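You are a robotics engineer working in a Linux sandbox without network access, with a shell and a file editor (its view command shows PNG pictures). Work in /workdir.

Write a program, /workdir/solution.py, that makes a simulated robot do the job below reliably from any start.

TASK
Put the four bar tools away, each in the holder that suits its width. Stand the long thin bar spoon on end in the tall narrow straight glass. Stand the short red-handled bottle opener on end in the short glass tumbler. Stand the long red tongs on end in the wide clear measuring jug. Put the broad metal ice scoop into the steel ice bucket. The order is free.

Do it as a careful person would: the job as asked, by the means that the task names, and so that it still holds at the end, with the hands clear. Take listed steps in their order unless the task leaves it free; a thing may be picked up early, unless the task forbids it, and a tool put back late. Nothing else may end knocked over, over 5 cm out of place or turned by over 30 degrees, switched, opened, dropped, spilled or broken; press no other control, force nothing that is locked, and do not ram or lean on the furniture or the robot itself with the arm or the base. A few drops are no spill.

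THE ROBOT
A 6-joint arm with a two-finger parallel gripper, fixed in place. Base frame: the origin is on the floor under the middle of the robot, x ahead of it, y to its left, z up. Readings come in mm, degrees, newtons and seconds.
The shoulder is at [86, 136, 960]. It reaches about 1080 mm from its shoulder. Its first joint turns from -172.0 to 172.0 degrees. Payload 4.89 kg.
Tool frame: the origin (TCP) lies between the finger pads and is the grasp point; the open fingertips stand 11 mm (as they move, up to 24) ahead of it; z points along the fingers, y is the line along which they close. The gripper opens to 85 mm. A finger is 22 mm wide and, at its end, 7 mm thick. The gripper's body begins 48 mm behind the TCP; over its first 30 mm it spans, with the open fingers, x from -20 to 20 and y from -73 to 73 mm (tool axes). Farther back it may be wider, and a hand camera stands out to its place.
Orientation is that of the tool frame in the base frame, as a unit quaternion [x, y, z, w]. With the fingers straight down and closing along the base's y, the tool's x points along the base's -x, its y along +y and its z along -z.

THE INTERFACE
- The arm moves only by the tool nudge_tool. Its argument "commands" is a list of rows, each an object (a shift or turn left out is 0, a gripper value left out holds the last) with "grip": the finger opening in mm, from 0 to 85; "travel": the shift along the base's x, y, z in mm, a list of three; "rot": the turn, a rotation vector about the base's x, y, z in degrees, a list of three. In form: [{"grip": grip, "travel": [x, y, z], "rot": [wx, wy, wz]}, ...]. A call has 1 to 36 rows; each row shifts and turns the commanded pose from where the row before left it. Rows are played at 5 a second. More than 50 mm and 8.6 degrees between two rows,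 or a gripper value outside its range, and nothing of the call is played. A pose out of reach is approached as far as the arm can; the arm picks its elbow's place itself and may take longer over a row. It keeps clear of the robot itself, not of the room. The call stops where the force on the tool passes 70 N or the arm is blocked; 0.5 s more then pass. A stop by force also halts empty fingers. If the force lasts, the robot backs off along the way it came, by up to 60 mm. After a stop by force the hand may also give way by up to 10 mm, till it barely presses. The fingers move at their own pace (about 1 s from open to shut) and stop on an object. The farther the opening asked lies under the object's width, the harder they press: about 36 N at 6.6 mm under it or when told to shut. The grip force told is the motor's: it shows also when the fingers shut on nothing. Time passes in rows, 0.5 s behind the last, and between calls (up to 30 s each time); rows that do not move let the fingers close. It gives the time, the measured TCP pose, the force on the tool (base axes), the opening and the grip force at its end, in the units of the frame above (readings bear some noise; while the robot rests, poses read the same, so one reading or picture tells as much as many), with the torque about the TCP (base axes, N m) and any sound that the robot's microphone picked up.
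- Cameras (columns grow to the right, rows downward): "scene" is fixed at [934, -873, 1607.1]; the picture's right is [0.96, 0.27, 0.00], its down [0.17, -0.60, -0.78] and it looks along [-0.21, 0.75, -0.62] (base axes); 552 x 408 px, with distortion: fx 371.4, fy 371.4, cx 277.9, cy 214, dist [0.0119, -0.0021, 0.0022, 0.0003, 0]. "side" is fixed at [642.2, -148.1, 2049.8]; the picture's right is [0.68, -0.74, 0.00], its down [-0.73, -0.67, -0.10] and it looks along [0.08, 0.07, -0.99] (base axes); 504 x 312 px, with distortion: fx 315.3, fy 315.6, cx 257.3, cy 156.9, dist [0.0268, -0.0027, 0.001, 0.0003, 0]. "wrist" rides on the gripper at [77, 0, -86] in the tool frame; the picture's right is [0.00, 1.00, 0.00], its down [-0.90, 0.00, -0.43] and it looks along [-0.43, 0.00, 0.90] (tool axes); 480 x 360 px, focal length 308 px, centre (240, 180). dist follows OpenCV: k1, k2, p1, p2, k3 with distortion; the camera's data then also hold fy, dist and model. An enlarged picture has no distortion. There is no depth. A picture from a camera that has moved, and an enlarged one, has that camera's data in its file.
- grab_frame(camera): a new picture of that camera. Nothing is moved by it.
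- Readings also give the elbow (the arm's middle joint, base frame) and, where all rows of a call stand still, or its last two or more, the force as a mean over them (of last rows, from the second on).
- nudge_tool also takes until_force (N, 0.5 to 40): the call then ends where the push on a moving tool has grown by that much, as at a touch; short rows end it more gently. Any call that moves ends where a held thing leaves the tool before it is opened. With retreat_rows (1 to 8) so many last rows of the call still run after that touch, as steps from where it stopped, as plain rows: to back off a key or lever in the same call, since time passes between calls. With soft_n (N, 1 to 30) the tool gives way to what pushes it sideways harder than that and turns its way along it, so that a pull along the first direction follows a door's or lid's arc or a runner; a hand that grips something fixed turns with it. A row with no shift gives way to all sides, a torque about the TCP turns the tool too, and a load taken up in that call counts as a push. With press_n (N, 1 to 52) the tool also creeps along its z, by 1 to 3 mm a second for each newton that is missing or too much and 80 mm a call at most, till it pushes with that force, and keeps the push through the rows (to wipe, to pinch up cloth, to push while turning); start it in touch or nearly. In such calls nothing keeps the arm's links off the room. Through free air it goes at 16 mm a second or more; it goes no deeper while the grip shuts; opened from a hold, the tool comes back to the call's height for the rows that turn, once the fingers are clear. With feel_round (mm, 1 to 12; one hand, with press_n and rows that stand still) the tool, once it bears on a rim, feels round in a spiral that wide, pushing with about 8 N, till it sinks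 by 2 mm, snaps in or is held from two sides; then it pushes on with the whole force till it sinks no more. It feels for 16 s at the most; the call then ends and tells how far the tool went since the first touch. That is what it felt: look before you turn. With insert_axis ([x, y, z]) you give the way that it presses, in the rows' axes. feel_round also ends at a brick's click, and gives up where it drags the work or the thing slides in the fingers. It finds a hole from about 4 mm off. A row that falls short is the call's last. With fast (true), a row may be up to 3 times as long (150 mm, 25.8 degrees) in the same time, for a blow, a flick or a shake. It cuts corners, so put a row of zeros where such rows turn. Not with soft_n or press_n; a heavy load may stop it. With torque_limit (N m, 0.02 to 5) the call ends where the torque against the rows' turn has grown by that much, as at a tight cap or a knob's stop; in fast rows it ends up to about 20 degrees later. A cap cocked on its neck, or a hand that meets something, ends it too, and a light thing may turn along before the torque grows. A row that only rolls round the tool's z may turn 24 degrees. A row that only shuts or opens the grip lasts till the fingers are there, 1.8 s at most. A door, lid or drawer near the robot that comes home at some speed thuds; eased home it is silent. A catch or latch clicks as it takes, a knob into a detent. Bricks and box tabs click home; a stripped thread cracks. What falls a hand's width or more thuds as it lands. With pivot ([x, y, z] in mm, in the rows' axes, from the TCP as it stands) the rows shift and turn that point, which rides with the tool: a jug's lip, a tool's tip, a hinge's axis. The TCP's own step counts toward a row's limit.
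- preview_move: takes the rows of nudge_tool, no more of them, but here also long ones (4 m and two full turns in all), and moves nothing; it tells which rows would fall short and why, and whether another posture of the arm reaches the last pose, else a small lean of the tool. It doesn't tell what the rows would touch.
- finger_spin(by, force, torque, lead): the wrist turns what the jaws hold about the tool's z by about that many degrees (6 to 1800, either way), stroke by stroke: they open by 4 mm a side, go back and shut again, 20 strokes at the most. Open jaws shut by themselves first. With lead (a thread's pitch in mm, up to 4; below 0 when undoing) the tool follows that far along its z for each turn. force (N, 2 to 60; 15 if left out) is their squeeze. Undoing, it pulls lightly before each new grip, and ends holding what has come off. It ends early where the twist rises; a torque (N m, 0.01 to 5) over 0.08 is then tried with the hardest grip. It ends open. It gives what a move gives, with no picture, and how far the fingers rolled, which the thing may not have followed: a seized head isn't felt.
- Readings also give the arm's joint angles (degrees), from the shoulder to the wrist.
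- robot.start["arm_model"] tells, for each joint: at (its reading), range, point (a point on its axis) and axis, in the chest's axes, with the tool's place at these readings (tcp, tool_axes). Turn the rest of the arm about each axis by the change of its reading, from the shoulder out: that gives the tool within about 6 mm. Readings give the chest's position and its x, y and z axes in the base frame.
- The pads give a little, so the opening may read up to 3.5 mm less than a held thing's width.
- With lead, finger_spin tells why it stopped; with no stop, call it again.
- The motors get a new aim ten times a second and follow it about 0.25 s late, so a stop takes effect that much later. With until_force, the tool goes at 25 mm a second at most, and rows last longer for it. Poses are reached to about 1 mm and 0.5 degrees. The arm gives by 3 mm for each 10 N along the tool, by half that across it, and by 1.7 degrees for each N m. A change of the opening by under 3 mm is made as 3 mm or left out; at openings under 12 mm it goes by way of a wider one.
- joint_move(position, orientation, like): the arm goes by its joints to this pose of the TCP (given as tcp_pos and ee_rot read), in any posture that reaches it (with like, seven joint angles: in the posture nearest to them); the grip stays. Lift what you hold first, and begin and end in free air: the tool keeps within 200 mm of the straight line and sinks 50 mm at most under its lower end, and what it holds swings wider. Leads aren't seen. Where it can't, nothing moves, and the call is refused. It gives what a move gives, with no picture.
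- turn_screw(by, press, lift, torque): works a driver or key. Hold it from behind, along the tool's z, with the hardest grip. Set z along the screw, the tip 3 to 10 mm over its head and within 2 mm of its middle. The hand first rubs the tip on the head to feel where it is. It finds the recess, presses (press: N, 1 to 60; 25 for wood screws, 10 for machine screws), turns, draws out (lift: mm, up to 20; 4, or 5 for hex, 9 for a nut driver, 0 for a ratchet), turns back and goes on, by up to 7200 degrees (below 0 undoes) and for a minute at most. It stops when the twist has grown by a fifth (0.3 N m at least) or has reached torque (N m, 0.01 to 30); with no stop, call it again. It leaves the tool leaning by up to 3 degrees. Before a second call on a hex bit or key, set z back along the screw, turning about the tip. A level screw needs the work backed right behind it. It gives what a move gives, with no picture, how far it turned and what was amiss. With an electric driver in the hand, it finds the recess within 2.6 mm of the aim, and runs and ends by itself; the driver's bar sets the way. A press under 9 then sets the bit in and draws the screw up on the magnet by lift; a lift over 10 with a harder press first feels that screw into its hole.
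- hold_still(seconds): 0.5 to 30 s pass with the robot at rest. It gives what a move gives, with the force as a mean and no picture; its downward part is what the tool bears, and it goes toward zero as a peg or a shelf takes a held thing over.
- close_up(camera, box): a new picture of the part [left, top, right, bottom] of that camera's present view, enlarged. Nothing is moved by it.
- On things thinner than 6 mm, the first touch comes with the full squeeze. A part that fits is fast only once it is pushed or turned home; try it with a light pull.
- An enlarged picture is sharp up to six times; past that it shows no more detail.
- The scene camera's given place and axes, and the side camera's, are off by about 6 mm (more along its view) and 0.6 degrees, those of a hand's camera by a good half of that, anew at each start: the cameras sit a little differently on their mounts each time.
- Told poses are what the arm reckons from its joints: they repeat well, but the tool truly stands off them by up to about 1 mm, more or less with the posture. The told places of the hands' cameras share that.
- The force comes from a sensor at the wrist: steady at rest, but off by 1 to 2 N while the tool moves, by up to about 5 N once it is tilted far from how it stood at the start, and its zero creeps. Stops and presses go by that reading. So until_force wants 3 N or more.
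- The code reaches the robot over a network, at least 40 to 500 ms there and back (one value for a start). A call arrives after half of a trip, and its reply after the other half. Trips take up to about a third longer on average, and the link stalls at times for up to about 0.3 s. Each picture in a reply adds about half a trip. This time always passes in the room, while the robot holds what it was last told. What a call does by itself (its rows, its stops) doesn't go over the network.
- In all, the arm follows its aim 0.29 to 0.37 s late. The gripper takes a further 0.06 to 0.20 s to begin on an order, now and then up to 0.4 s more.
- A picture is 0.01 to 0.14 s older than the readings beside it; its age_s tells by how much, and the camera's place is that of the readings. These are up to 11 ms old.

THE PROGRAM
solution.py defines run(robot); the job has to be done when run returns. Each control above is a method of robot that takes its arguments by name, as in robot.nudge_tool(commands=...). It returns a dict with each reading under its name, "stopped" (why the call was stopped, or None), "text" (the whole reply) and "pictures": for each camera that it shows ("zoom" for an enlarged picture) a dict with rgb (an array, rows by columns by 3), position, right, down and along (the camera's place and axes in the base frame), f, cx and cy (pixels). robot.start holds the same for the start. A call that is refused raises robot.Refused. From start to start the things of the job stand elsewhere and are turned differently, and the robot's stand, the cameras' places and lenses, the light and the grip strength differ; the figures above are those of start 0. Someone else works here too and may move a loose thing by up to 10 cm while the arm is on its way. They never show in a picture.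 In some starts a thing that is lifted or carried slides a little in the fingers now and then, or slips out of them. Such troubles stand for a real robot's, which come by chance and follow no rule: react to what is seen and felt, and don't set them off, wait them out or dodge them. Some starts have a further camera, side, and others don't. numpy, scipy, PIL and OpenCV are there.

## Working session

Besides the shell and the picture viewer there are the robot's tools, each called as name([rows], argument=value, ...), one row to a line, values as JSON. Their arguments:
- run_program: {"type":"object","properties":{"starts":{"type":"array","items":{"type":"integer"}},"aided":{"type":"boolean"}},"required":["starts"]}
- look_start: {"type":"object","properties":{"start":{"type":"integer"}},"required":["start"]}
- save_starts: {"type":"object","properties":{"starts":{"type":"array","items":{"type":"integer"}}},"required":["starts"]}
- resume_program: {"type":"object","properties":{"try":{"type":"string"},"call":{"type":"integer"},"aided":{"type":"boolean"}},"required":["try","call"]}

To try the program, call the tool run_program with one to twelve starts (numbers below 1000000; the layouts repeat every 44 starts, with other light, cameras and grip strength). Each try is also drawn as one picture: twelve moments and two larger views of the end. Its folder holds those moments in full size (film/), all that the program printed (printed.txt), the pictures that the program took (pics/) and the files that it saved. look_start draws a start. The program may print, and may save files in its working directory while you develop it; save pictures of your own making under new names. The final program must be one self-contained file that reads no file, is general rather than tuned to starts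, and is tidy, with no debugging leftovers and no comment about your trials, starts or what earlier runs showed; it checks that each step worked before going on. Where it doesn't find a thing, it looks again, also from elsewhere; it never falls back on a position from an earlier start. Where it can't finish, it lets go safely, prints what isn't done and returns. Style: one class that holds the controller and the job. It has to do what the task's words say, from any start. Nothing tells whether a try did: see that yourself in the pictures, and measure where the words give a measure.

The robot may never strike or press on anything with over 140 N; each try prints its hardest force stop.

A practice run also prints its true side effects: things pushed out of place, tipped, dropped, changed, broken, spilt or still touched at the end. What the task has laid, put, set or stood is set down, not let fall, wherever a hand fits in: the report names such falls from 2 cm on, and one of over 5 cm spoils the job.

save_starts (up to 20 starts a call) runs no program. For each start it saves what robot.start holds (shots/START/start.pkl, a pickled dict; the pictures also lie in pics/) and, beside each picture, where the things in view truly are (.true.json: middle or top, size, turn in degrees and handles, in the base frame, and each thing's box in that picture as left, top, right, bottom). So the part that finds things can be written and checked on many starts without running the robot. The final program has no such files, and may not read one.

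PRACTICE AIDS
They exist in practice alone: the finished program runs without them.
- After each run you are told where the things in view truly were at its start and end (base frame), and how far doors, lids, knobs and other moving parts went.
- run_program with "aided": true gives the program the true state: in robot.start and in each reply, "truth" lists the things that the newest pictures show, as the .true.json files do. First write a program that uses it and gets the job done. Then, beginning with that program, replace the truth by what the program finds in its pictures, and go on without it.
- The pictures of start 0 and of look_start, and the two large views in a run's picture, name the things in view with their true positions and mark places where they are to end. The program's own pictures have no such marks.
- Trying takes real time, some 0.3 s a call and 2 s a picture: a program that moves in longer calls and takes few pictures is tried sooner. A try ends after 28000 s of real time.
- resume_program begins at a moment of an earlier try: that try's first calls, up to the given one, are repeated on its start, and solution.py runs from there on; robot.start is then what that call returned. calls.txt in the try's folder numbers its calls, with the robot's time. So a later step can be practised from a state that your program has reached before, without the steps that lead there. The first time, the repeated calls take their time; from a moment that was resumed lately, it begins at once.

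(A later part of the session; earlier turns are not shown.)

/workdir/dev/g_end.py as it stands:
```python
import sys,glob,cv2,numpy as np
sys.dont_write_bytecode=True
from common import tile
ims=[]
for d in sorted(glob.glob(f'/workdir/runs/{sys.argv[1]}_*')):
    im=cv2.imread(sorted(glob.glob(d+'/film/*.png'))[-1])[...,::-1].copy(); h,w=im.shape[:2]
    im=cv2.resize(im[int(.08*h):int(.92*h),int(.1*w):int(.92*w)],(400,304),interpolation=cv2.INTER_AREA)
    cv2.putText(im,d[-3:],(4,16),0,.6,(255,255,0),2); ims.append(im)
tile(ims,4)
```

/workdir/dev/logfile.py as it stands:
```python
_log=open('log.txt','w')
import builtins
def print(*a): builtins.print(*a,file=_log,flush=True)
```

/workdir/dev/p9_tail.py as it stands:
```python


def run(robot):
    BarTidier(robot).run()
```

```bash
cd /workdir; cat dev/p2_plan.py dev/p3_move.py
```

```text
class Setback(Exception):
    """A step did not work out; the job looks again and retries."""


class BarTidier:
    """The controller and the job."""

    def __init__(self, robot):
        self.robot = robot
        self.reading = robot.start
        self.where = {}         # the pose of each holder and of each lying tool, as last seen
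        self.left_at = {}       # for a tool that has been held, where it last left the fingers
        self.stood = set()      # the tools that left the fingers in or over their holders
        self.attempts = dict.fromkeys(TOOLS, 0)
        self.held = None        # the tool between the fingers
        self.grip = None        # the grip that it is held by
        self.in_hand = None     # its pose in the TCP's frame
        self.taken_from = None  # the pose in which it lay
        self.taken_at = None    # the pose of the TCP when it was taken
        self.opening = 85.0
        self.corrections = {}   # for each camera, from its told pose to its true one
        self.random = np.random.default_rng(0)
        self.read_arm_model(robot.start)

    # ---------------------------------------------------------------- the arm

    def read_arm_model(self, start):
        model = start["arm_model"]
        points = np.array(model["point"]) + start["chest position"]
        across = np.array(model["axis"][1])
        flat = points - np.outer(points @ across, across)
        tcp = np.array(model["tcp"]) + start["chest position"]
        self.base = points[0]
        self.upper_arm = np.linalg.norm(flat[3] - flat[1])
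        self.forearm = np.linalg.norm(flat[4] - flat[3])
        self.wrist_link = np.linalg.norm((points[6] - points[5]) @ np.array(model["axis"][5]))
        self.hand_length = (tcp - points[5]) @ np.array(model["axis"][6])
        self.offsets = (points - self.base) @ across
        self.limits = np.radians(np.delete(model["range"], 2, 0))

    @staticmethod
    def pose_in(reading):
        return rigid(Rotation.from_quat(reading["ee_rot"]).as_matrix(), reading["tcp_pos"])

    @property
    def pose(self):
        return self.pose_in(self.reading)

    def joints(self, pose):
        """Joint angles for TCP poses, and their margin to the range that keeps the arm clear of itself."""
        wrist = pose[..., :3, 3] - self.hand_length * pose[..., :3, 2] - self.base
        span = np.maximum(np.hypot(wrist[..., 0], wrist[..., 1]), self.offsets[5] + 1)
        pan = np.arctan2(wrist[..., 1], wrist[..., 0]) - np.arcsin(self.offsets[5] / span)
        m = turn(2, -pan) @ pose[..., :3, :3] @ FINGERS_DOWN
        pitch = np.arctan2(m[..., 0, 2], m[..., 2, 2])
        swing = np.arcsin(np.clip(m[..., 1, 2], -1, 1))
        roll = -np.arctan2(m[..., 1, 0], m[..., 1, 1])
        out = np.sqrt(span ** 2 - self.offsets[5] ** 2) - self.wrist_link * np.cos(pitch)
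        high = wrist[..., 2] + self.wrist_link * np.sin(pitch)
        a, b = self.upper_arm, self.forearm
        elbow = np.arccos(np.clip((out ** 2 + high ** 2 - a * a - b * b) / (2 * a * b), -1, 1))
        lift = np.arctan2(out, high) - np.arctan2(b * np.sin(elbow), a + b * np.cos(elbow))
        q = np.stack([pan, lift, elbow, lift + elbow - pitch, swing + np.pi / 2, roll], -1)
        low = np.maximum(self.limits[:, 0], np.radians([-100, -60, 12, -60, 20, -172]))
        top = np.minimum(self.limits[:, 1], np.radians([100, 100, 150, 245, 144, 172]))
        return q, np.minimum(q - low, top - q).min(-1)

    def arm_spheres(self, q):
        """Spheres that enclose the wrist (2), the forearm (6) and the upper arm (5)."""
        def point(out, side, high):
            return np.stack(np.broadcast_arrays(out, side, high), -1)
        lift, bend = q[..., 1], q[..., 1] + q[..., 2]
        elbow = self.upper_arm * point(np.sin(lift), 0.0, np.cos(lift))
        wrist = elbow + self.forearm * point(np.sin(bend), 0.0, np.cos(bend))
        parts = [(wrist + [0, self.offsets[5], 0], 68), (wrist + [0, self.offsets[5] / 2, 0], 58)]
        parts += [(wrist + s * (elbow - wrist) + [0, self.offsets[3], 0], 62 if s else 76)
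                  for s in np.linspace(0, 1, 6)]
        parts += [(s * elbow + [0, self.offsets[1], 0], 62) for s in np.linspace(0, 1, 5)]
        centres = carried(rigid(turn(2, q[..., 0]), self.base), np.stack([p for p, _ in parts], -2))
        radii = np.broadcast_to(np.array([[r] for _, r in parts], float), centres.shape[:-1] + (1,))
        return np.concatenate([centres, radii], -1)

    # ---------------------------------------------------------------- clearance

    def holder_gap(self, spheres, holder):
        """Least distance from spheres to a holder's wall, bail, handle and spout, and to a tool standing in it."""
        where = self.where[holder]
        out = np.linalg.norm(spheres[..., :2] - where[:2, 3], axis=-1)
        above = spheres[..., 2] - COUNTER - holder.height
        radius = holder.radius + holder.taper * np.minimum(above, 0) / holder.height
        wall = np.hypot(out - radius, np.maximum(above, 0)) - holder.wall
        gap = np.minimum(wall, np.hypot(out - np.clip(out, holder.radius, holder.girth), np.maximum(above + 14, 0)))
        for tool in TOOLS:
            if tool.holder is holder and tool not in self.where and tool is not self.held:
                top = holder.floor + tool.length - holder.height
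                cone = holder.radius + holder.overhang * np.clip(above / top, 0, 1)
                gap = np.minimum(gap, np.maximum(out - cone, above - top))
        gap = (gap - spheres[..., 3]).min(-1)
        if holder is JUG:
            gap = np.minimum(gap, sphere_gap(spheres, placed_spheres(where, JUG_HANDLE_AND_SPOUT)))
        return gap

    def things_gap(self, spheres, but=()):
        """Least distance from spheres to the holders and the lying tools."""
        gaps = [np.full(spheres.shape[:-2], 500.0)]
        for thing, where in self.where.items():
            if thing not in but:
                gaps.append(self.holder_gap(spheres, thing) if thing in HOLDERS
                            else sphere_gap(spheres, placed_spheres(where, tool_spheres(thing, True))) + 6)
        return np.min(gaps, 0)

    def back_line(self):
        """The bar's bottles and pumps stand right behind the holders: x of the backmost holder's axis."""
        return max([850.0] + [self.where[holder][0, 3] for holder in HOLDERS if holder in self.where])

    def clearance(self, pose, opening, load=None, working_on=None):
        """Room around the arm, the hand and its load (tool, pose in the TCP's frame); negative when out of reach.

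        For the tool that is being worked on, the fingers may touch it and the counter, and it may enter its holder.
        """
        q, margin = self.joints(pose)
        arm, hand = self.arm_spheres(q), placed_spheres(pose, hand_spheres(opening))
        robot = np.concatenate([hand, arm[..., :8, :]], -2)
        cargo = placed_spheres(pose @ load[1], tool_spheres(load[0])) if load else hand[..., :0, :]
        moving = np.concatenate([robot, cargo], -2)
        aloft = robot[..., 4:, :] if working_on else moving
        gaps = [(aloft[..., 2] - aloft[..., 3]).min(-1) - COUNTER,
                (arm[..., :8, 2] - arm[..., :8, 3]).min(-1) - COUNTER - 10,
                sphere_gap(np.concatenate([hand, cargo], -2), arm[..., 3:, :]),
                self.back_line() + 60 - (moving[..., 0] + moving[..., 3]).max(-1),
                self.things_gap(robot, [working_on])]
        if working_on:
            gaps += [self.things_gap(cargo, [working_on, working_on.holder])] if load else []
        elif load:
            lever = np.linalg.norm(cargo[..., :2] - pose[..., None, :2, 3], axis=-1, keepdims=True)
            gaps.append(self.things_gap(np.concatenate([cargo, cargo - SAG * lever * np.r_[UP, 0]], -2)))
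        return np.minimum(np.min(gaps, 0), np.where(margin > 0, np.inf, 500 * margin - 10))

    def strain(self, poses, room, opening):
        """A cost for TCP poses that grows with little room, joints near their ends and a hand near the bottles."""
        hand = placed_spheres(poses, hand_spheres(opening))
        beyond = (hand[..., 0] + hand[..., 3]).max(-1) - self.back_line() + 30
        cost = 200 / np.clip(room, 1, 35) + 2 / np.clip(self.joints(poses)[1], 0.02, 0.3) + np.maximum(beyond, 0) / 2
        return np.where(room > 1, cost, np.inf)

    # ---------------------------------------------------------------- planning

    def whim(self, tool, count):
        """Random costs for so many choices; after several attempts at a tool they give the other choices a chance."""
        return self.random.uniform(0, 6 * max(self.attempts[tool] - 2, 0), count)

    @staticmethod
    def grasps(tool, grip):
        """Ways to take a tool: TCP poses in its frame with the fingertips on the counter, and a cost for each."""
        leans = np.unique(np.linspace(-grip.lean, grip.lean, 7))
        place, slant, lean, flip = combinations(grip.places, grip.slants, leans, (0, np.pi))
        cost = grip.cost + 0.15 * np.abs(place - place[0]) + 0.2 * np.abs(slant - slant[0]) + np.abs(lean)
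        slant, lean = np.radians(slant), np.radians(lean)
        rotation = turn(0, lean) @ turn(1, slant) @ FINGERS_DOWN @ turn(2, flip)
        height = fingertip_depth(rotation, np.mean(grip.held)) - tool.axis
        return rigid(rotation, np.c_[place + 0.7 * height * np.tan(slant), -height * np.tan(lean), height]), cost

    @staticmethod
    def approach(grasp, distance):
        """The pose from which a grasp is entered: backed off upward and along the fingers, but to neither side."""
        up = UP - grasp[..., :3, 1] * grasp[..., 2:3, 1]
        return shifted(grasp, distance * (0.75 * up - 0.3 * grasp[..., :3, 2]))

    @staticmethod
    def withdrawn(pose, tool, in_hand, distance):
        """The pose to which the hand draws back from a tool that it has stood: sideways off it, and upward."""
        away = in_hand[2, 0] * in_hand[:3, 0] - UP
        way = pose[..., :3, :3] @ away / np.linalg.norm(away) + tool.rise * UP
        return shifted(pose, distance * way / np.hypot(1, tool.rise))

    def stands(self, tool):
        """Poses of a tool that hovers over its holder and that leans in it, and a cost for each pair."""
        holder = tool.holder
        share, toward, roll = combinations((0.5, 1.0, 1.6), np.radians(np.arange(0, 360, 30)),
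                                           np.radians(np.arange(0, 360, 15)))
        lean = np.radians(holder.lean)
        rotation = turn(2, toward) @ turn(1, share * lean - np.pi / 2) @ turn(0, roll)
        set_back = (holder.height - holder.floor) * np.maximum(np.tan(share * lean) - np.tan(lean), 0)
        foot = self.where[holder][:3, 3]
        tip = foot + holder.floor * UP - set_back[:, None] * np.c_[np.cos(toward), np.sin(toward), 0 * toward]
        cost = 5 * np.abs(np.sin(roll)) + 2 * (1 + np.cos(toward)) + 6 * np.abs(share - 1)
        return rigid(rotation, foot + (holder.height + HOVER) * UP), rigid(rotation, tip), cost

    def side_on(self, poses):
        """For TCP poses, how squarely the scene camera sees the plane in which a held tool can swing, from 0 to 1."""
        sight = poses[:, :3, 3] - self.robot.start["pictures"]["scene"]["position"]
        return np.abs((poses[:, :3, 1] * sight).sum(-1)) / np.linalg.norm(sight, axis=-1)

    def joint_way(self, poses, other):
        """By how much the joints turn in all between TCP poses and another one."""
        return np.abs(self.joints(poses)[0] - self.joints(other)[0]).sum(1)

    def plan_stand(self, tool, grip, in_hand, like=None):
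        """The best TCP poses for hovering and for letting go with the tool held like this, and their cost."""
        hovers, finals, cost = self.stands(tool)
        hovers, finals = hovers @ np.linalg.inv(in_hand), finals @ np.linalg.inv(in_hand)
        keep = np.minimum(self.joints(hovers)[1], self.joints(finals)[1]) > 0
        if not keep.any():
            return None, None, np.inf
        hovers, finals, cost = hovers[keep], finals[keep], cost[keep]
        going_in = hovers, (hovers + finals) / 2, shifted(finals, -3 * UP)
        going_off = [self.withdrawn(finals, tool, in_hand, share * RETREAT) for share in (0.25, 0.6, 1)]
        room = np.min([self.clearance(poses, grip.opening, (tool, in_hand), tool) for poses in going_in]
                      + [self.clearance(poses, grip.opening, None, tool) for poses in going_off], 0)
        cost = cost + np.maximum(self.strain(hovers, room, grip.opening), self.strain(finals, room, grip.opening))
        cost = cost + 3 * hovers[:, 2, 2] + 3 + 25 * np.maximum(0.4 - self.side_on(hovers), 0)
        if like is None:
            best = np.argmin(cost + 3 * self.whim(tool, len(cost)))
        else:
            best = np.argmin(cost + 20 * np.linalg.norm(hovers[:, :3, :3] - like[:3, :3], axis=(1, 2)))
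        return hovers[best], finals[best], cost[best]

    def plan_halt(self, hover):
        """A TCP pose short of this one, where a swing of the held tool is well seen and does not reach the bottles."""
        load = self.held, self.in_hand
        short = max((hover @ self.in_hand)[0, 3] + 140 - self.back_line(), 0)
        share, aside, up, yaw = combinations((1.0, 0.7, 0.4, 0.0), (0, -60, 60), (0, 50, 100),
                                             np.radians((0, -25, 25, -50, 50)))
        poses = rigid(turn(2, yaw) @ hover[:3, :3], hover[:3, 3] + np.c_[-share * short, aside, up])
        cost = self.strain(poses, self.clearance(poses, self.opening, load), self.opening)
        cost += 80 * np.maximum(0.55 - self.side_on(poses), 0) + 4 * self.joint_way(poses, hover)
        return poses[np.argmin(cost + (np.abs(aside) + up) / 10 - share * short / 4)]

    def grasp_strain(self, tool, grip, hands):
        """The strain of going into these TCP poses on the counter, and of rising from them."""
        way = [self.approach(hands, distance) for distance in (0, 40, APPROACH)] + [shifted(hands, LIFT * UP)]
        return self.strain(hands, self.clearance(np.array(way), grip.opening, None, tool).min(0), grip.opening)

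    def least_cost(self, tool):
        """The cost of taking and standing a tool that lies so freely that any grasp can be had."""
        best = np.inf
        for grip in tool.grips:
            grasps, cost = self.grasps(tool, replace(grip, lean=0))
            for k in np.argsort(cost):
                if cost[k] + 25 < best:
                    best = min(best, cost[k] + self.plan_stand(tool, grip, np.linalg.inv(grasps[k]))[2])
        return best

    def plan_grasp(self, tool, where):
        """The best grip and TCP pose for taking a tool that lies there, and the cost of that and of standing it.

        Where a grasp does not suit the holder, the cost is that of laying the tool afresh for one that does.
        """
        best = None, None, np.inf
        afresh = np.clip(50 + self.least_cost(tool), 100, 475)
        for grip in tool.grips:
            grasps, cost = self.grasps(tool, grip)
            hands = levelled(tool, where) @ grasps
            sunk = COUNTER + fingertip_depth(hands, np.mean(grip.held)) - hands[:, 2, 3]
            hands = shifted(hands, np.outer(np.maximum(sunk, 0), UP))
            cost = cost + self.whim(tool, len(cost)) + self.grasp_strain(tool, grip, hands)
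            for k in np.argsort(cost)[:48]:
                if cost[k] + 18 < best[2]:
                    total = cost[k] + min(self.plan_stand(tool, grip, np.linalg.inv(hands[k]) @ where)[2], afresh)
                    if total < best[2]:
                        best = grip, hands[k], total
        return best

    def plan_parking(self):
        """A TCP pose that lays the held tool on a free spot among the things, and the cost of going on from there."""
        tool, usual = self.held, self.held.grips[0]
        spots = np.array([middle(thing, where)[:2] for thing, where in [*self.where.items(), (tool, self.taken_from)]])
        x, y = (self.random.dirichlet(np.r_[np.full(len(spots) - 1, 0.25), 1.5], 600) @ spots).T
        flat = posed(tool, resting(tool, x, y, self.random.uniform(-np.pi, np.pi, len(x))))
        wheres = flat @ np.linalg.inv(levelled(tool, self.taken_from)) @ self.taken_from
        hands = wheres @ np.linalg.inv(self.in_hand)
        room = self.things_gap(placed_spheres(wheres, tool_spheres(tool, True)))
        cost = np.where(room > 20, self.grasp_strain(tool, self.grip, hands) + 300 / np.clip(room, 20, 60), np.inf)
        onward = np.min([self.grasp_strain(tool, usual, flat @ grasp) for grasp in self.grasps(tool, usual)[0][:2]], 0)
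        best = np.argsort(cost + np.minimum(onward, 100))[:4]
        onward = [self.plan_grasp(tool, wheres[k])[2] if np.isfinite(cost[k]) else np.inf for k in best]
        k = best[np.argmin(cost[best] + np.minimum(onward, 500))]
        return (hands[k] if np.isfinite(cost[k]) else None), min(onward)

    def plan_upright_grasp(self, tool, grip, lift):
        """The best TCP pose for taking a tool that stands, and the pose from which it is entered."""
        roll, slant, flip = combinations(np.radians(np.arange(0, 360, 15)), np.radians((0, 15, 30)), (0, np.pi))
        rotation = turn(0, roll) @ turn(1, slant) @ FINGERS_DOWN @ turn(2, flip)
        hands = self.where[tool] @ rigid(rotation, (grip.places[0], 0, 0))
        way = np.array([shifted(hands, -APPROACH * hands[:, :3, 2]), hands, shifted(hands, lift * UP)])
        cost = self.strain(hands, self.clearance(way, grip.opening, None, tool).min(0), grip.opening)
        if np.isinf(cost.min()):
            raise Setback(f"there is no room to take the {tool.name}")
        return way[1::-1, np.argmin(cost + 10 * slant + self.whim(tool, len(cost)))]

    def plan_look(self, holder, earlier=()):
        """A TCP pose from which the hand camera looks into a holder, from another side than the earlier views.

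        It looks steeply where the holder's wall hides what is in it.
        """
        mount = np.linalg.inv(self.pose_in(self.robot.start)) @ View(self.robot.start["pictures"]["wrist"]).told
        side, tilt, roll, distance = combinations(np.radians(np.arange(0, 360, 30)), np.radians((3, 12, 22, 35)),
                                                  np.radians(np.arange(0, 360, 30)), (320, 400))
        rotation = turn(2, side) @ turn(1, tilt) @ turn(2, roll) @ FINGERS_DOWN
        target = self.where[holder][:3, 3] + 0.7 * holder.height * UP
        poses = rigid(rotation, target - distance[:, None] * rotation[:, :, 2]) @ np.linalg.inv(mount)
        cost = self.strain(poses, self.clearance(poses, self.opening) - 15, self.opening) + distance / 20
        cost += (90 if holder is BUCKET else -30) * tilt + self.random.uniform(0, 8, len(poses))
        cost += 5 * self.joint_way(poses, self.pose)
        for view in earlier:
            cost += 200 * np.maximum(rotation[:, :, 2] @ view.pose[:3, 2] - 0.75, 0)
        if np.isinf(cost.min()):
            raise Setback(f"there is no room to look into the {holder.name}")
        return poses[cost.argmin()]

    def next_tool(self, tools):
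        """The tool to put away next: the first one, unless it keeps failing or another order is clearly easier."""
        def cost(tool):
            return min(self.plan_grasp(tool, self.where[tool])[2], 500)

        totals = []
        for tool in tools:
            own, lying = cost(tool), self.where.pop(tool)
            others = sum(cost(other) for other in tools if other is not tool)
            reluctance = 6 * len(totals) + 40 * max(self.attempts[tool] - 3, 0)
            totals.append(own * (2 if own == 500 else 1) + others + reluctance)
            self.where[tool] = lying
        return tools[np.argmin(totals)]

    def coordinates(self, pose):
        """A pose as position, tilt vector and heading; straight lines in these keep the last joint in its range."""
        z = pose[:3, 2]
        tilt = np.array([z[1], -z[0], 0.0]) / np.sinc(np.arccos(np.clip(-z[2], -1, 1)) / np.pi)
        level = Rotation.from_rotvec(-tilt).as_matrix() @ pose[:3, :3] @ FINGERS_DOWN
        q = self.joints(pose)[0]
        heading = q[0] - q[5] + wrapped(np.arctan2(level[1, 0], level[0, 0]) - q[0] + q[5])
        return np.r_[pose[:3, 3], tilt[:2], heading]

    @staticmethod
    def poses_at(c):
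        tilts = np.concatenate([c[..., 3:5], 0 * c[..., 5:]], -1).reshape(-1, 3)
        tilt = Rotation.from_rotvec(tilts).as_matrix().reshape(c.shape[:-1] + (3, 3))
        return rigid(tilt @ turn(2, c[..., 5]) @ FINGERS_DOWN, c[..., :3])

    def drop_risk(self, poses):
        """How badly a fall of the held tool would end at these TCP poses: high up, near an edge or over a holder."""
        centre = middle(self.held, poses @ self.in_hand)
        spots = np.array([where[:2, 3] for where in self.where.values()])
        outside = np.maximum(520 - centre[..., 0], 0) + np.maximum(centre[..., 1] - spots[:, 1].max() + 60, 0)
        level = 1 - np.abs((poses @ self.in_hand)[..., 2, 0])
        body = carried(poses @ self.in_hand, tool_spheres(self.held)[::2, :3])[..., :2]
        over = sum(np.clip(holder.girth + 70 - np.linalg.norm(body - where[:2, 3], axis=-1).min(-1), 0, 70)
                   for holder, where in self.where.items() if holder in HOLDERS and holder is not self.held.holder)
        return (centre[..., 2] - COUNTER) / 200 * (1 + 2 * level) + outside / 50 + over / 20

    def route(self, goal):
        """Poses along a clear way to the goal, a row apart; the way is a curve bent by a random search."""
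        start, end = self.coordinates(self.pose), self.coordinates(goal)
        load = (self.held, self.in_hand) if self.held else None
        ends = self.clearance(np.array([self.pose, goal]), self.opening, load) - 3

        def curves(bends, count):
            s = np.linspace(0, 1, count)[:, None]
            weights = np.c_[4 * s * (1 - s) ** 3, 6 * s ** 2 * (1 - s) ** 2, 4 * s ** 3 * (1 - s)]
            c = start + s * (end - start) + weights @ bends
            d = np.diff(c, axis=-2, prepend=c[..., :1, :])
            return c, np.maximum(np.linalg.norm(d[..., :3], axis=-1) / 40, np.linalg.norm(d[..., 3:], axis=-1) / 0.125)

        def rate(bends, count):
            c, steps = curves(bends, count)
            done, poses = np.cumsum(steps, -1), self.poses_at(c)
            wanted = np.minimum(ends[0] + 8 * done, ends[1] + 8 * (done[..., -1:] - done))
            room = self.clearance(poses, self.opening, load)
            whirl = np.abs(np.diff(self.joints(poses)[0], axis=-2)).max(-1) / (steps[..., 1:] + 0.01)
            fault = np.maximum(np.minimum(wanted, 12) - room, 0).mean(-1) + np.maximum(whirl.max(-1) - 0.3, 0)
            cost = done[..., -1] + 2 * np.maximum(np.minimum(wanted, 45) - room, 0).max(-1).clip(0, 60)
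            risk = (self.drop_risk(poses) * steps).sum(-1) if load else 0
            return cost + risk + 100 * fault + 50 * (fault > 0), fault

        size = min(curves(np.zeros((3, 6)), 2)[1].sum() / 10, 1.0)
        for rise in (100, 250, 400):
            mean = np.tile([-0.2 * rise, 0, rise, 0, 0, 0], (3, 1)) * size
            spread = np.tile([rise, rise, rise, 0.4, 0.4, 0.3 * abs(end - start)[5] + 0.1], (3, 1)) * size
            best = np.array([0 * mean, mean])
            for _ in range(6):
                bends = np.concatenate([best, mean + spread * self.random.normal(size=(50, 3, 6))])
                best = bends[np.argsort(rate(bends, 30)[0])[:8]]
                mean, spread = best.mean(0), 0.4 * spread + 0.6 * best.std(0)
            cost, fault = rate(best, 100)
            if fault[cost.argmin()] < 0.03:
                c, steps = curves(best[cost.argmin()], 200)
                done = np.cumsum(steps)
                pace = np.ones(int(done[-1]) + 3)
                pace[[0, 1, -2, -1]] = 0.35, 0.7, 0.7, 0.35
                marks = np.cumsum(pace) / pace.sum() * done[-1]
                return self.poses_at(np.stack([np.interp(marks, done, column) for column in c.T], 1))
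        raise Setback("no clear way for the arm")

    # ---------------------------------------------------------------- moving

    def nudge(self, rows, **options):
        """Plays rows; returns why they stopped early, or None. A tool that leaves the fingers is a setback."""
        self.reading = self.robot.nudge_tool(commands=rows, **options)
        if self.held and self.reading["grip_width"] < self.grip.held[0]:
            raise Setback(f"the {self.part_with().name} slipped out of the fingers")
        return self.reading["stopped"]

    def part_with(self):
        """Notes that the held tool leaves the fingers here, and returns it."""
        tool, self.held = self.held, None
        pose = self.pose @ self.in_hand
        self.left_at[tool] = middle(tool, pose)[:2]
        if self.tip_in_holder(tool, pose):
            self.stood.add(tool)
        return tool

    def tip_in_holder(self, tool, pose):
        """Whether a tool at that pose has its tip in or over its holder."""
        return np.linalg.norm(pose[:2, 3] - self.where[tool.holder][:2, 3]) < tool.holder.radius

    def follow(self, poses, **options):
        """Goes through poses that lie a row apart; returns why the arm stopped early, or None."""
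        for first in range(0, len(poses), 36):
            way = np.concatenate([[self.pose], poses[first:first + 36]])
            turns = Rotation.from_matrix(way[1:, :3, :3] @ np.swapaxes(way[:-1, :3, :3], 1, 2))
            rows = [{"travel": shift.tolist(), "rot": rot.tolist()}
                    for shift, rot in zip(np.diff(way[:, :3, 3], axis=0), turns.as_rotvec(degrees=True))]
            stopped = self.nudge(rows, **options)
            if stopped:
                return stopped
        return None

    def slide(self, goal, step=25.0, **options):
        """Goes straight to a nearby pose."""
        start, end = self.coordinates(self.pose), self.coordinates(goal)
        count = int(max(np.linalg.norm((end - start)[:3]) / step, np.linalg.norm((end - start)[3:]) / 0.1)) + 1
        return self.follow(self.poses_at(np.linspace(start, end, count + 1)[1:]), **options)

    def travel(self, goal):
        stopped = self.follow(self.route(goal))
        if stopped or np.linalg.norm(self.pose[:3, 3] - goal[:3, 3]) > 6:
            raise Setback(f"the arm did not arrive ({stopped})")

    def set_opening(self, opening):
        self.nudge([{"grip": float(opening)}, {}, {}])
        self.opening = opening
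```

```bash
cd /workdir; ls dev; cat dev/build.sh dev/p5_log.py dev/t_227.py; cat dev/rig*.py | head -120; ls runs | sed 's/_start.*//' | sort | uniq -c | tail -20
```

```text
build.sh
build_aided.sh
cal.pkl
calib.py
common.py
ed.py
ev.py
final_v1.py
final_v2.py
final_v3.py
final_v4.py
final_v5.py
final_v6.py
g_data.py
g_end.py
g_eval.py
g_later.py
g_show.py
gcal0.pkl
gcal1.pkl
h_data.py
h_low.py
h_other.py
h_show.py
h_test.py
held.pkl
heldall.pkl
lab.py
logfile.py
m.png
m210.png
mont.py
p0_head.py
p1_see.py
p2_plan.py
p3_move.py
p3b_look.py
p4_job.py
p5_aided.py
p5_log.py
p9_tail.py
room.pkl
room.py
s_bad.py
s_bad2.py
s_data.py
s_dbg.py
s_gap.py
s_grid.py
s_knob.py
s_look.py
s_out.py
s_real.py
s_real2.py
s_rule.py
s_rule2.py
s_touch.py
s_two.py
s_var.py
s_var2.py
s_x.py
self0.pkl
self1.pkl
short.sh
sum.sh
t.py
t_227.py
t_227b.py
t_227c.py
t_bind.py
t_ev.py
t_find.py
t_find2.py
t_held.py
t_hold.py
t_last.py
t_lean.py
t_margin.py
t_pics.py
t_plan.py
t_room.py
t_scoop.py
t_survey.py
t_swing.py
truthutil.py
two.sh
x_arr.py
x_force.py
x_last.py
x_out.py
x_swing.py
cd /workdir/dev
if [ "$1" = final ]; then cat p0_head.py p1_see.py p2_plan.py p3_move.py p3b_look.py p4_job.py p9_tail.py > ../solution.py
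else (cat p0_head.py logfile.py truthutil.py p1_see.py p2_plan.py p3_move.py p3b_look.py p4_job.py; echo "NO_SIDE=${2:-0}"; cat p5_log.py $3) > ../solution.py; fi
python3 -m py_compile ../solution.py; rm -rf ../__pycache__

import pickle,time,resource
EMPTY=0
NAME={t.name:t for t in TOOLS+HOLDERS}
def _wrap(f):
    def g(*a,**k):
        r=f(*a,**k); _scores.append(f"{f.__name__}({a[0].name[-5:]}) {r[1]:.2f}"); return r
    return g
_scores=[]
_fso=find_spoon_outside
def find_spoon_outside(*a):
    r=_fso(*a); _scores.append(f"outside {r[1]:.2f} at {middle(SPOON,r[0]).round()}"); return r
find,find_again,find_tumbled,find_leaning,find_held=map(_wrap,(find,find_again,find_tumbled,find_leaning,find_held))
class Spy:
    def __init__(s,robot,owner): s.r=robot; s.o=owner; s.start=robot.start; s.Refused=robot.Refused
    def _seen(s,r):
        for t in r.get('truth') or []: s.o.see(t)
        return r
    def nudge_tool(s,**k): return s._seen(s.r.nudge_tool(**k))
    def _pic(s,r,cam,key):
        p=r['pictures'][key]; s.o.shots.append(dict(p,rgb=cv2.imencode('.png',p['rgb'])[1],camera=cam,pose=s.o.pose,opening=s.o.reading['grip_width'])); return s._seen(r)
    def grab_frame(s,camera): return s._pic(s.r.grab_frame(camera=camera),camera,camera)
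    def close_up(s,camera,box): return s._pic(s.r.close_up(camera=camera,box=box),camera,'zoom')
class Logged(BarTidier):
    def __init__(self,robot):
        self.shots=[]; self.last={t['name']:t for t in robot.start.get('truth') or []}; self.data=open('data.pkl','wb')
        BarTidier.__init__(self,Spy(robot,self))
    def see(self,t):
        n=t['name']
        if n in self.last and not (self.held and self.held.name==n) and n in NAME:
            d=np.array(t['centre'])-self.last[n]['centre']
            if np.linalg.norm(d)>2.5: print(f"  MOVED {n} {d} to {t['centre']} yaw {self.last[n].get('yaw')}->{t.get('yaw')} tilt {t.get('tilt')}")
        self.last[n]=t
    def fixed_cameras(self):
        return BarTidier.fixed_cameras(self)[:1 if NO_SIDE else 2]
    def nudge(self, rows, **options):
        try: return BarTidier.nudge(self, rows, **options)
        finally:
            r=self.reading; print(f"  {r['t']:.1f} {len(rows)}r {options.get('until_force','')} p{np.round(r['tcp_pos'])} F{r['contact_force']} g{r['grip_width']} {(r['stopped'] or '')[:40]} {['LEANT '+k for k in r if 'lean' in k] or ''}")
    def keep(self,tag,tool,before,note=''):
        print(f"# {self.reading['t']:.0f} {tag} {tool and tool.name[-5:]} {note} | {' '.join(_scores)}"); _scores.clear()
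        pickle.dump(dict(tag=tag,tool=tool and tool.name,shots=self.shots,truth=dict(self.last),in_hand=self.in_hand,corrections=self.corrections,
            held=self.held and self.held.name,before={k.name:v for k,v in before.items()},where={k.name:v for k,v in self.where.items()},t=self.reading['t']),self.data); self.data.flush(); self.shots=[]
    def err(self,t):
        if t.name not in self.last or t not in self.where: return '-'
        p=place_of(t,self.where[t]); odd=f"[z{p[2]-COUNTER:.0f} p{np.degrees(p[4]):.0f} r{np.degrees(p[5]):.0f} tilt{self.last[t.name].get('tilt')}]" if abs(p[4])>1e-3 else ''
        return f"{apart(t,self.where[t],true_pose(t,self.last[t.name])):.0f}"+odd
    def survey(self):
        before=dict(self.where); done=[]
        try: done=BarTidier.survey(self)
        finally: self.keep('survey',None,before,' '.join(t.name[-5:]+':'+('in' if t in done else self.err(t)) for t in HOLDERS+TOOLS)+f' mem{resource.getrusage(resource.RUSAGE_SELF).ru_maxrss//1024} cpu{time.process_time():.0f}')
        if not before and EMPTY:
            for t in TOOLS:
                self.travel(self.plan_look(t.holder)); find_leaning(t,self.without_rim([self.look('wrist')],t.holder),self.where[t.holder][:3,3]); self.keep('empty',t,self.where)
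        return done
    def confirm(self,tool,tolerance):
        before=dict(self.where)
        try: BarTidier.confirm(self,tool,tolerance)
        finally: self.keep('pre' if tolerance==10 else 'landed',tool,before,f"shift {apart(tool,before[tool],self.where[tool]):.0f} err {self.err(tool)}")
    def pick(self,tool):
        BarTidier.pick(self,tool); G=np.linalg.inv(self.in_hand)
        print('==',tool.name,'u',G[0,3].round(),'a',np.degrees(np.arcsin(-G[0,2])).round(),'U' if G[0,0]<0 else 'L','lean',np.degrees(np.arcsin(self.pose[2,1])).round(),'family',tool.grips.index(self.grip),'w',self.opening)
    def watch_held_tool(self):
        before=dict(self.where); h=self.held.holder; r=BarTidier.watch_held_tool(self); e=''
        if self.held.name in self.last:
            T=self.last[self.held.name]; c=carried(np.linalg.inv(self.pose@r),np.array([T['centre'],T['handles'][0]])); e=f"true c {c[0].round()} h {c[1].round()}"
        self.keep('held',self.held,before,f"tip shift {(r-self.in_hand)[:3,3].round()} holder {apart(h,before[h],self.where[h]):.0f} {e}"); return r
    def is_standing(self,tool,views):
        r=BarTidier.is_standing(self,tool,views)
        if len(views)<5 or tool is SPOON: self.keep('after',tool,self.where,f'{r} true {self.last.get(tool.name,{}).get("centre")}')
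        return r

def run(robot):
    Logged(robot).run()
import sys,time,os,json
from common import *
exec(open('final_v5.py').read()+open('truthutil.py').read())
class R: pass
d,T=load(227); r=R(); r.start=d; b=BarTidier(r)
P='/workdir/runs/036_start227/pics/'
names=sorted([f[:-4] for f in os.listdir(P) if f.endswith('png')],key=lambda f:int(f.split('_')[0]))
mount=np.linalg.inv(b.pose)@View(d['pictures']['wrist']).told
def pic(n): return dict(json.load(open(P+n+'.json')),rgb=cv2.imread(P+n+'.png')[...,::-1].copy())
def wview(n,c=np.eye(4)):
    v=View(pic(n),c); hand=v.told@np.linalg.inv(mount)
    return v.without(placed_spheres(hand,hand_spheres(85))[:12])
def sweep(first,c=np.eye(4)):
    k=names.index(first); return [wview(n,c) for n in [n for n in names[k:] if 'wrist' in n][:15]]
if __name__=='__main__':
    V=sweep('003_wrist')
    b.calibrate({'wrist':V,'scene':[View(pic('004_zoom'))],'side':[View(pic('005_zoom'))]})
    pickle.dump(b.corrections,open('/tmp/c227.pkl','wb'))
    true=true_pose(SPOON,T['bar spoon'])
    for h in HOLDERS: b.find_holder(h,V); print(h.name,b.where[h][:2,3].round(),true_pose(h,T[h.name])[:2,3].round())
    for first in ('003_wrist','053_wrist','193_wrist','231_wrist','269_wrist'):
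        V=sweep(first,b.corrections['wrist'])
        p,s=find(SPOON,V,AREA[0],(b.back_line()+20,AREA[1][1])); p2,s2=settle(SPOON,V,place_of(SPOON,true))
        print(first,'found',place_of(SPOON,p).round(2),round(s,3),'at truth',place_of(SPOON,p2).round(2),round(s2,3))
    ims=[]
    V=sweep('003_wrist',b.corrections['wrist'])
    for v in V:
        if v.shows(OUTLINES[SPOON],true[None],4.)[1].mean()>.4: ims.append(v.rgb)
    tile(ims[:6],3)
      2 020
      4 021
      8 022
     12 023
     12 024
      1 025
      4 026
      8 027
      1 028
      1 029
      6 030
     12 031
      2 032
     12 033
      1 034
      1 035
     12 036
      4 038
     12 039
     12 040cat: 'dev/rig*.py': No such file or directory
```

```bash
cd /workdir; python3 dev/g_end.py 040; nproc
```

```text
2
```

View /workdir/view/a.png

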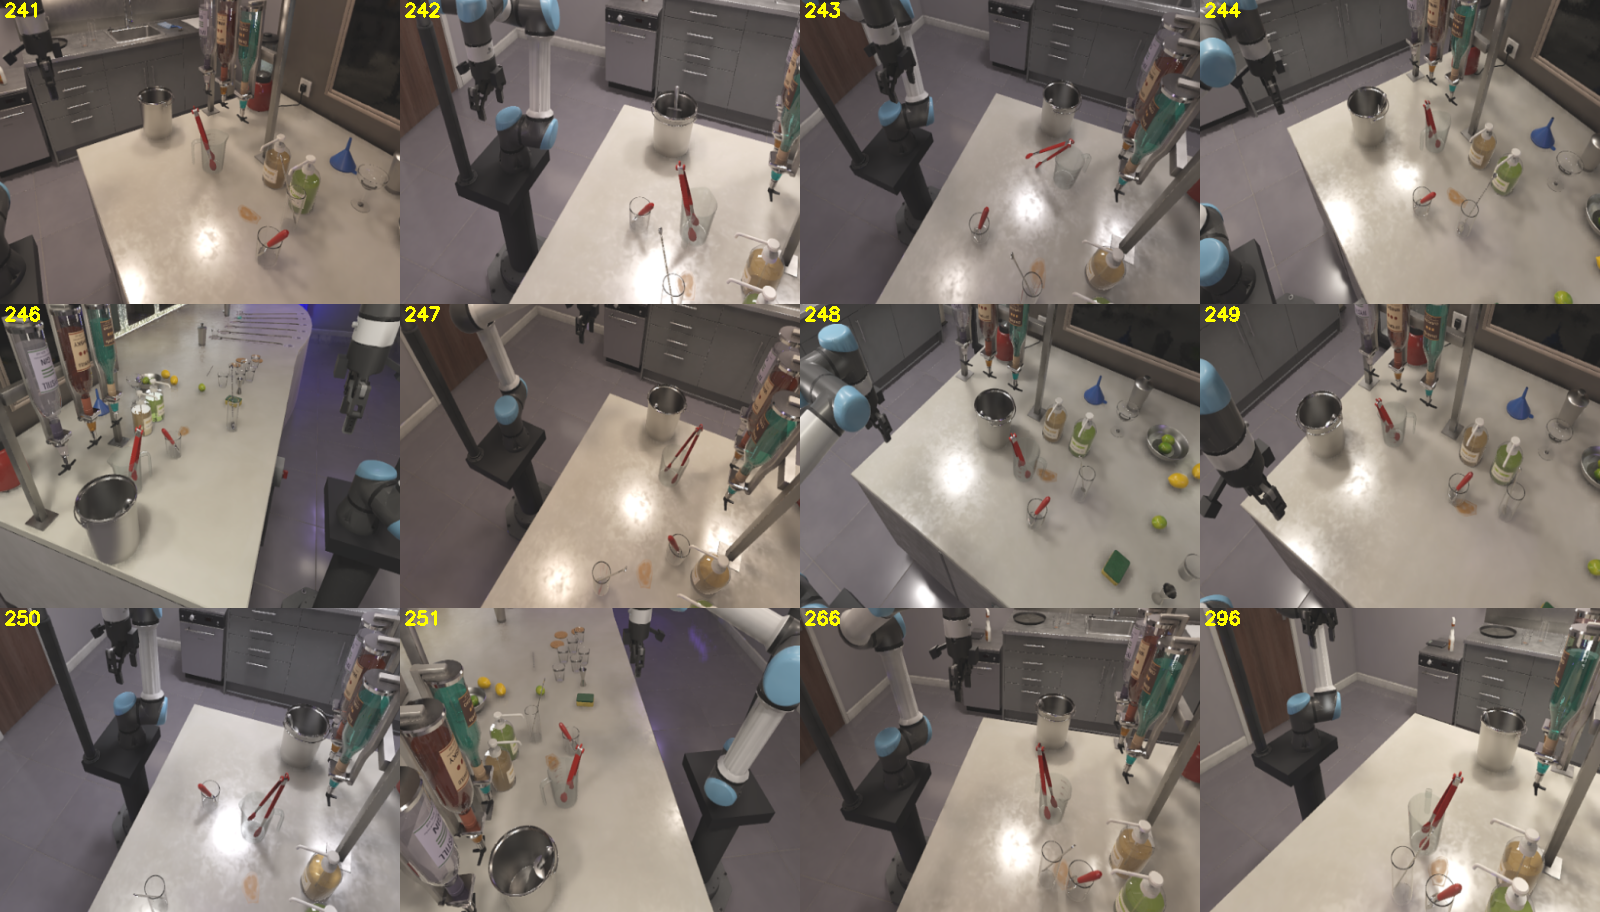

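```bash
cd /workdir/dev; cat common.py x_out.py truthutil.py | head -150; cat g_data.py | head -60
```

```text
import pickle, json, glob, numpy as np, cv2
def load(s):
    d=pickle.load(open(f'/workdir/shots/{s}/start.pkl','rb'))
    T={}
    for f in glob.glob(f'/workdir/shots/{s}/pics/*.true.json'):
        for t in json.load(open(f))['things']: T[t['name']]=t
    return d,T
from scipy.spatial.transform import Rotation as Rot
import sys; sys.path.insert(0,'/workdir/dev')
from mont import mont
def proj(c,P):
    v=np.asarray(P,float)-np.asarray(c['position']); z=v@np.asarray(c['along'])
    x=(v@np.asarray(c['right']))/z; y=(v@np.asarray(c['down']))/z
    if 'dist' in c:
        k1,k2,p1,p2,k3=c['dist']; r2=x*x+y*y; g=1+k1*r2+k2*r2*r2
        x,y=x*g+2*p1*x*y+p2*(r2+2*x*x), y*g+p1*(r2+2*y*y)+2*p2*x*y
    return np.stack([c['cx']+c['f']*x, c['cy']+c.get('fy',c['f'])*y],-1)
def plane(c,o,a,b,ra,rb,s,grid=None):
    A,B=np.meshgrid(np.arange(ra[0],ra[1],1/s),np.arange(rb[0],rb[1],1/s))
    uv=proj(c,np.asarray(o)+A[...,None]*np.asarray(a)+B[...,None]*np.asarray(b)).astype(np.float32)
    im=cv2.remap(np.ascontiguousarray(c['rgb'][...,::-1]),uv[...,0]-.5,uv[...,1]-.5,cv2.INTER_CUBIC)
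    if grid:
        ov=im.copy()
        for x in range(int(np.ceil(ra[0]/grid))*grid,ra[1],grid):
            u=int((x-ra[0])*s); cv2.line(ov,(u,0),(u,im.shape[0]),(0,255,255) if x else (0,0,255),1)
        for x in range(int(np.ceil(rb[0]/grid))*grid,rb[1],grid):
            u=int((x-rb[0])*s); cv2.line(ov,(0,u),(im.shape[1],u),(0,255,255) if x else (0,0,255),1)
        im=cv2.addWeighted(im,.75,ov,.25,0)
        for x in range(int(np.ceil(ra[0]/grid))*grid,ra[1],grid): cv2.putText(im,str(x),(int((x-ra[0])*s)-8,10),0,.33,(0,255,0),1)
        for x in range(int(np.ceil(rb[0]/grid))*grid,rb[1],grid): cv2.putText(im,str(x),(0,int((x-rb[0])*s)+3),0,.33,(0,255,0),1)
    return im
def events(d):
    out=[]
    with open(f'/workdir/runs/{d}/data.pkl','rb') as f:
        while True:
            try: e=pickle.load(f)
            except EOFError: break
            out.append(e)
    return out
def dec(s): return dict(s,rgb=cv2.imdecode(s['rgb'],1))
def tile(ims,cols,path='/workdir/view/a.png',w=None):
    if w: ims=[cv2.resize(i,(w,int(i.shape[0]*w/i.shape[1])),interpolation=cv2.INTER_AREA) for i in ims]
    H=max(i.shape[0] for i in ims); W=max(i.shape[1] for i in ims)
    ims=[cv2.copyMakeBorder(np.ascontiguousarray(i),0,H-i.shape[0],0,W-i.shape[1],0) for i in ims]
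    ims+=[0*ims[0]]*(-len(ims)%cols)
    cv2.imwrite(path,np.vstack([np.hstack(ims[k:k+cols]) for k in range(0,len(ims),cols)])[...,::-1])

class Outsider(Logged):
    first=True
    def stands(self,tool):
        a,b,c=BarTidier.stands(self,tool)
        if not self.first or not self.held: return a,b,c
        if not hasattr(self,'off'):
            r=np.random.default_rng(int(self.where[GLASS][1,3]+2000)); self.off=r.uniform(52,60); self.tw=r.uniform(-2.2,2.2)
        d=b[:,:3,0]*[1,1,0]; d/=np.linalg.norm(d,axis=1,keepdims=True)
        return shifted(a,-self.off*d),shifted(b,-self.off*d-8*UP),c+40*(1-d@[np.cos(self.tw),np.sin(self.tw),0])
    def tip_in_holder(self,tool,pose):
        return (self.first and self.held is not None and pose[2,0]>.9) or (self.first and pose[2,0]>.9) or BarTidier.tip_in_holder(self,tool,pose)
    def let_go(self):
        BarTidier.let_go(self); self.first=False
    def run(self):
        for k in range(5):
            try:
                self.get_clear(); done=self.survey()
                if not k: self.is_standing(SPOON,[])
                if SPOON in done or SPOON not in self.where: return
                self.attempts[SPOON]+=1; self.put_away(SPOON); return
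            except Setback as e: print('Setback',e)
def run(robot):
    Outsider(robot).run()
def true_pose(thing,t):
    a=np.radians(t['yaw']); d=np.array([np.cos(a),np.sin(a)]); c=np.array(t['centre'][:2]); e=np.array([d[1],-d[0]])
    if thing in HOLDERS: return posed(thing,resting(thing,*(c-(15*d if thing is JUG else 0)),a))
    if thing is SCOOP: return posed(thing,resting(thing,*c,a))
    if thing is TONGS: c=c-10*d+14.5*e*np.cos(np.radians(t['tilt']))
    return posed(thing,resting(thing,*c,a+np.pi))
import sys,os,json,re,time
from common import *
exec(open('/workdir/dev/p0_head.py').read()+open('/workdir/dev/p1_see.py').read()+open('/workdir/dev/p2_plan.py').read()+open('/workdir/dev/p3_move.py').read()+open('/workdir/dev/p3b_look.py').read()+open('/workdir/dev/truthutil.py').read())
class R: pass
_d=load(0)[0]; _r=R(); _r.start=_d; BOT=BarTidier(_r)
MOUNT=np.linalg.inv(BOT.pose)@View(_d['pictures']['wrist']).told
FINAL=[d for d in sorted(os.listdir('/workdir/runs')) if os.path.exists(f'/workdir/runs/{d}/pics') and os.path.exists(f'/workdir/runs/{d}/solution.py') and 'class Logged' not in open(f'/workdir/runs/{d}/solution.py').read() and 'def sweep' in open(f'/workdir/runs/{d}/solution.py').read() and 'def fk' not in open(f'/workdir/runs/{d}/solution.py').read() and len(os.listdir(f'/workdir/runs/{d}/pics'))>100]
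def first_survey(run,C=None):
    P=f'/workdir/runs/{run}/pics/'
    names=sorted([f[:-4] for f in os.listdir(P) if f.endswith('png') and not f.startswith('000')],key=lambda f:int(f.split('_')[0]))
    def pic(n): return dict(json.load(open(P+n+'.json')),rgb=cv2.imread(P+n+'.png')[...,::-1].copy())
    C=C or {}
    out={'wrist':[]}; fixed=['scene','side']
    for n in names:
        if len(out['wrist'])==15: break
        if 'wrist' in n:
            v=View(pic(n),C.get('wrist',np.eye(4))); hand=v.told@np.linalg.inv(MOUNT)
            out['wrist'].append(v.without(placed_spheres(hand,hand_spheres(85))[:12]))
        else:
            c=fixed.pop(0); out[c]=[View(pic(n),C.get(c,np.eye(4))).without(np.r_[placed_spheres(hand,hand_spheres(85)),BOT.arm_spheres(BOT.joints(hand)[0])])]
    return out
def truth(run): return load(int(run.split('start')[1])%44)[1]
if __name__=='__main__':
    k=int(sys.argv[1]); res={}
    for run in FINAL[k::2]:
        V=first_survey(run); T=truth(run)
        b=BarTidier(_r); b.fixed_cameras=lambda: [c for c in ('scene','side') if c in V]
        b.calibrate(V); res[run]=b.corrections
        pickle.dump(res,open(f'gcal{k}.pkl','wb'))
```

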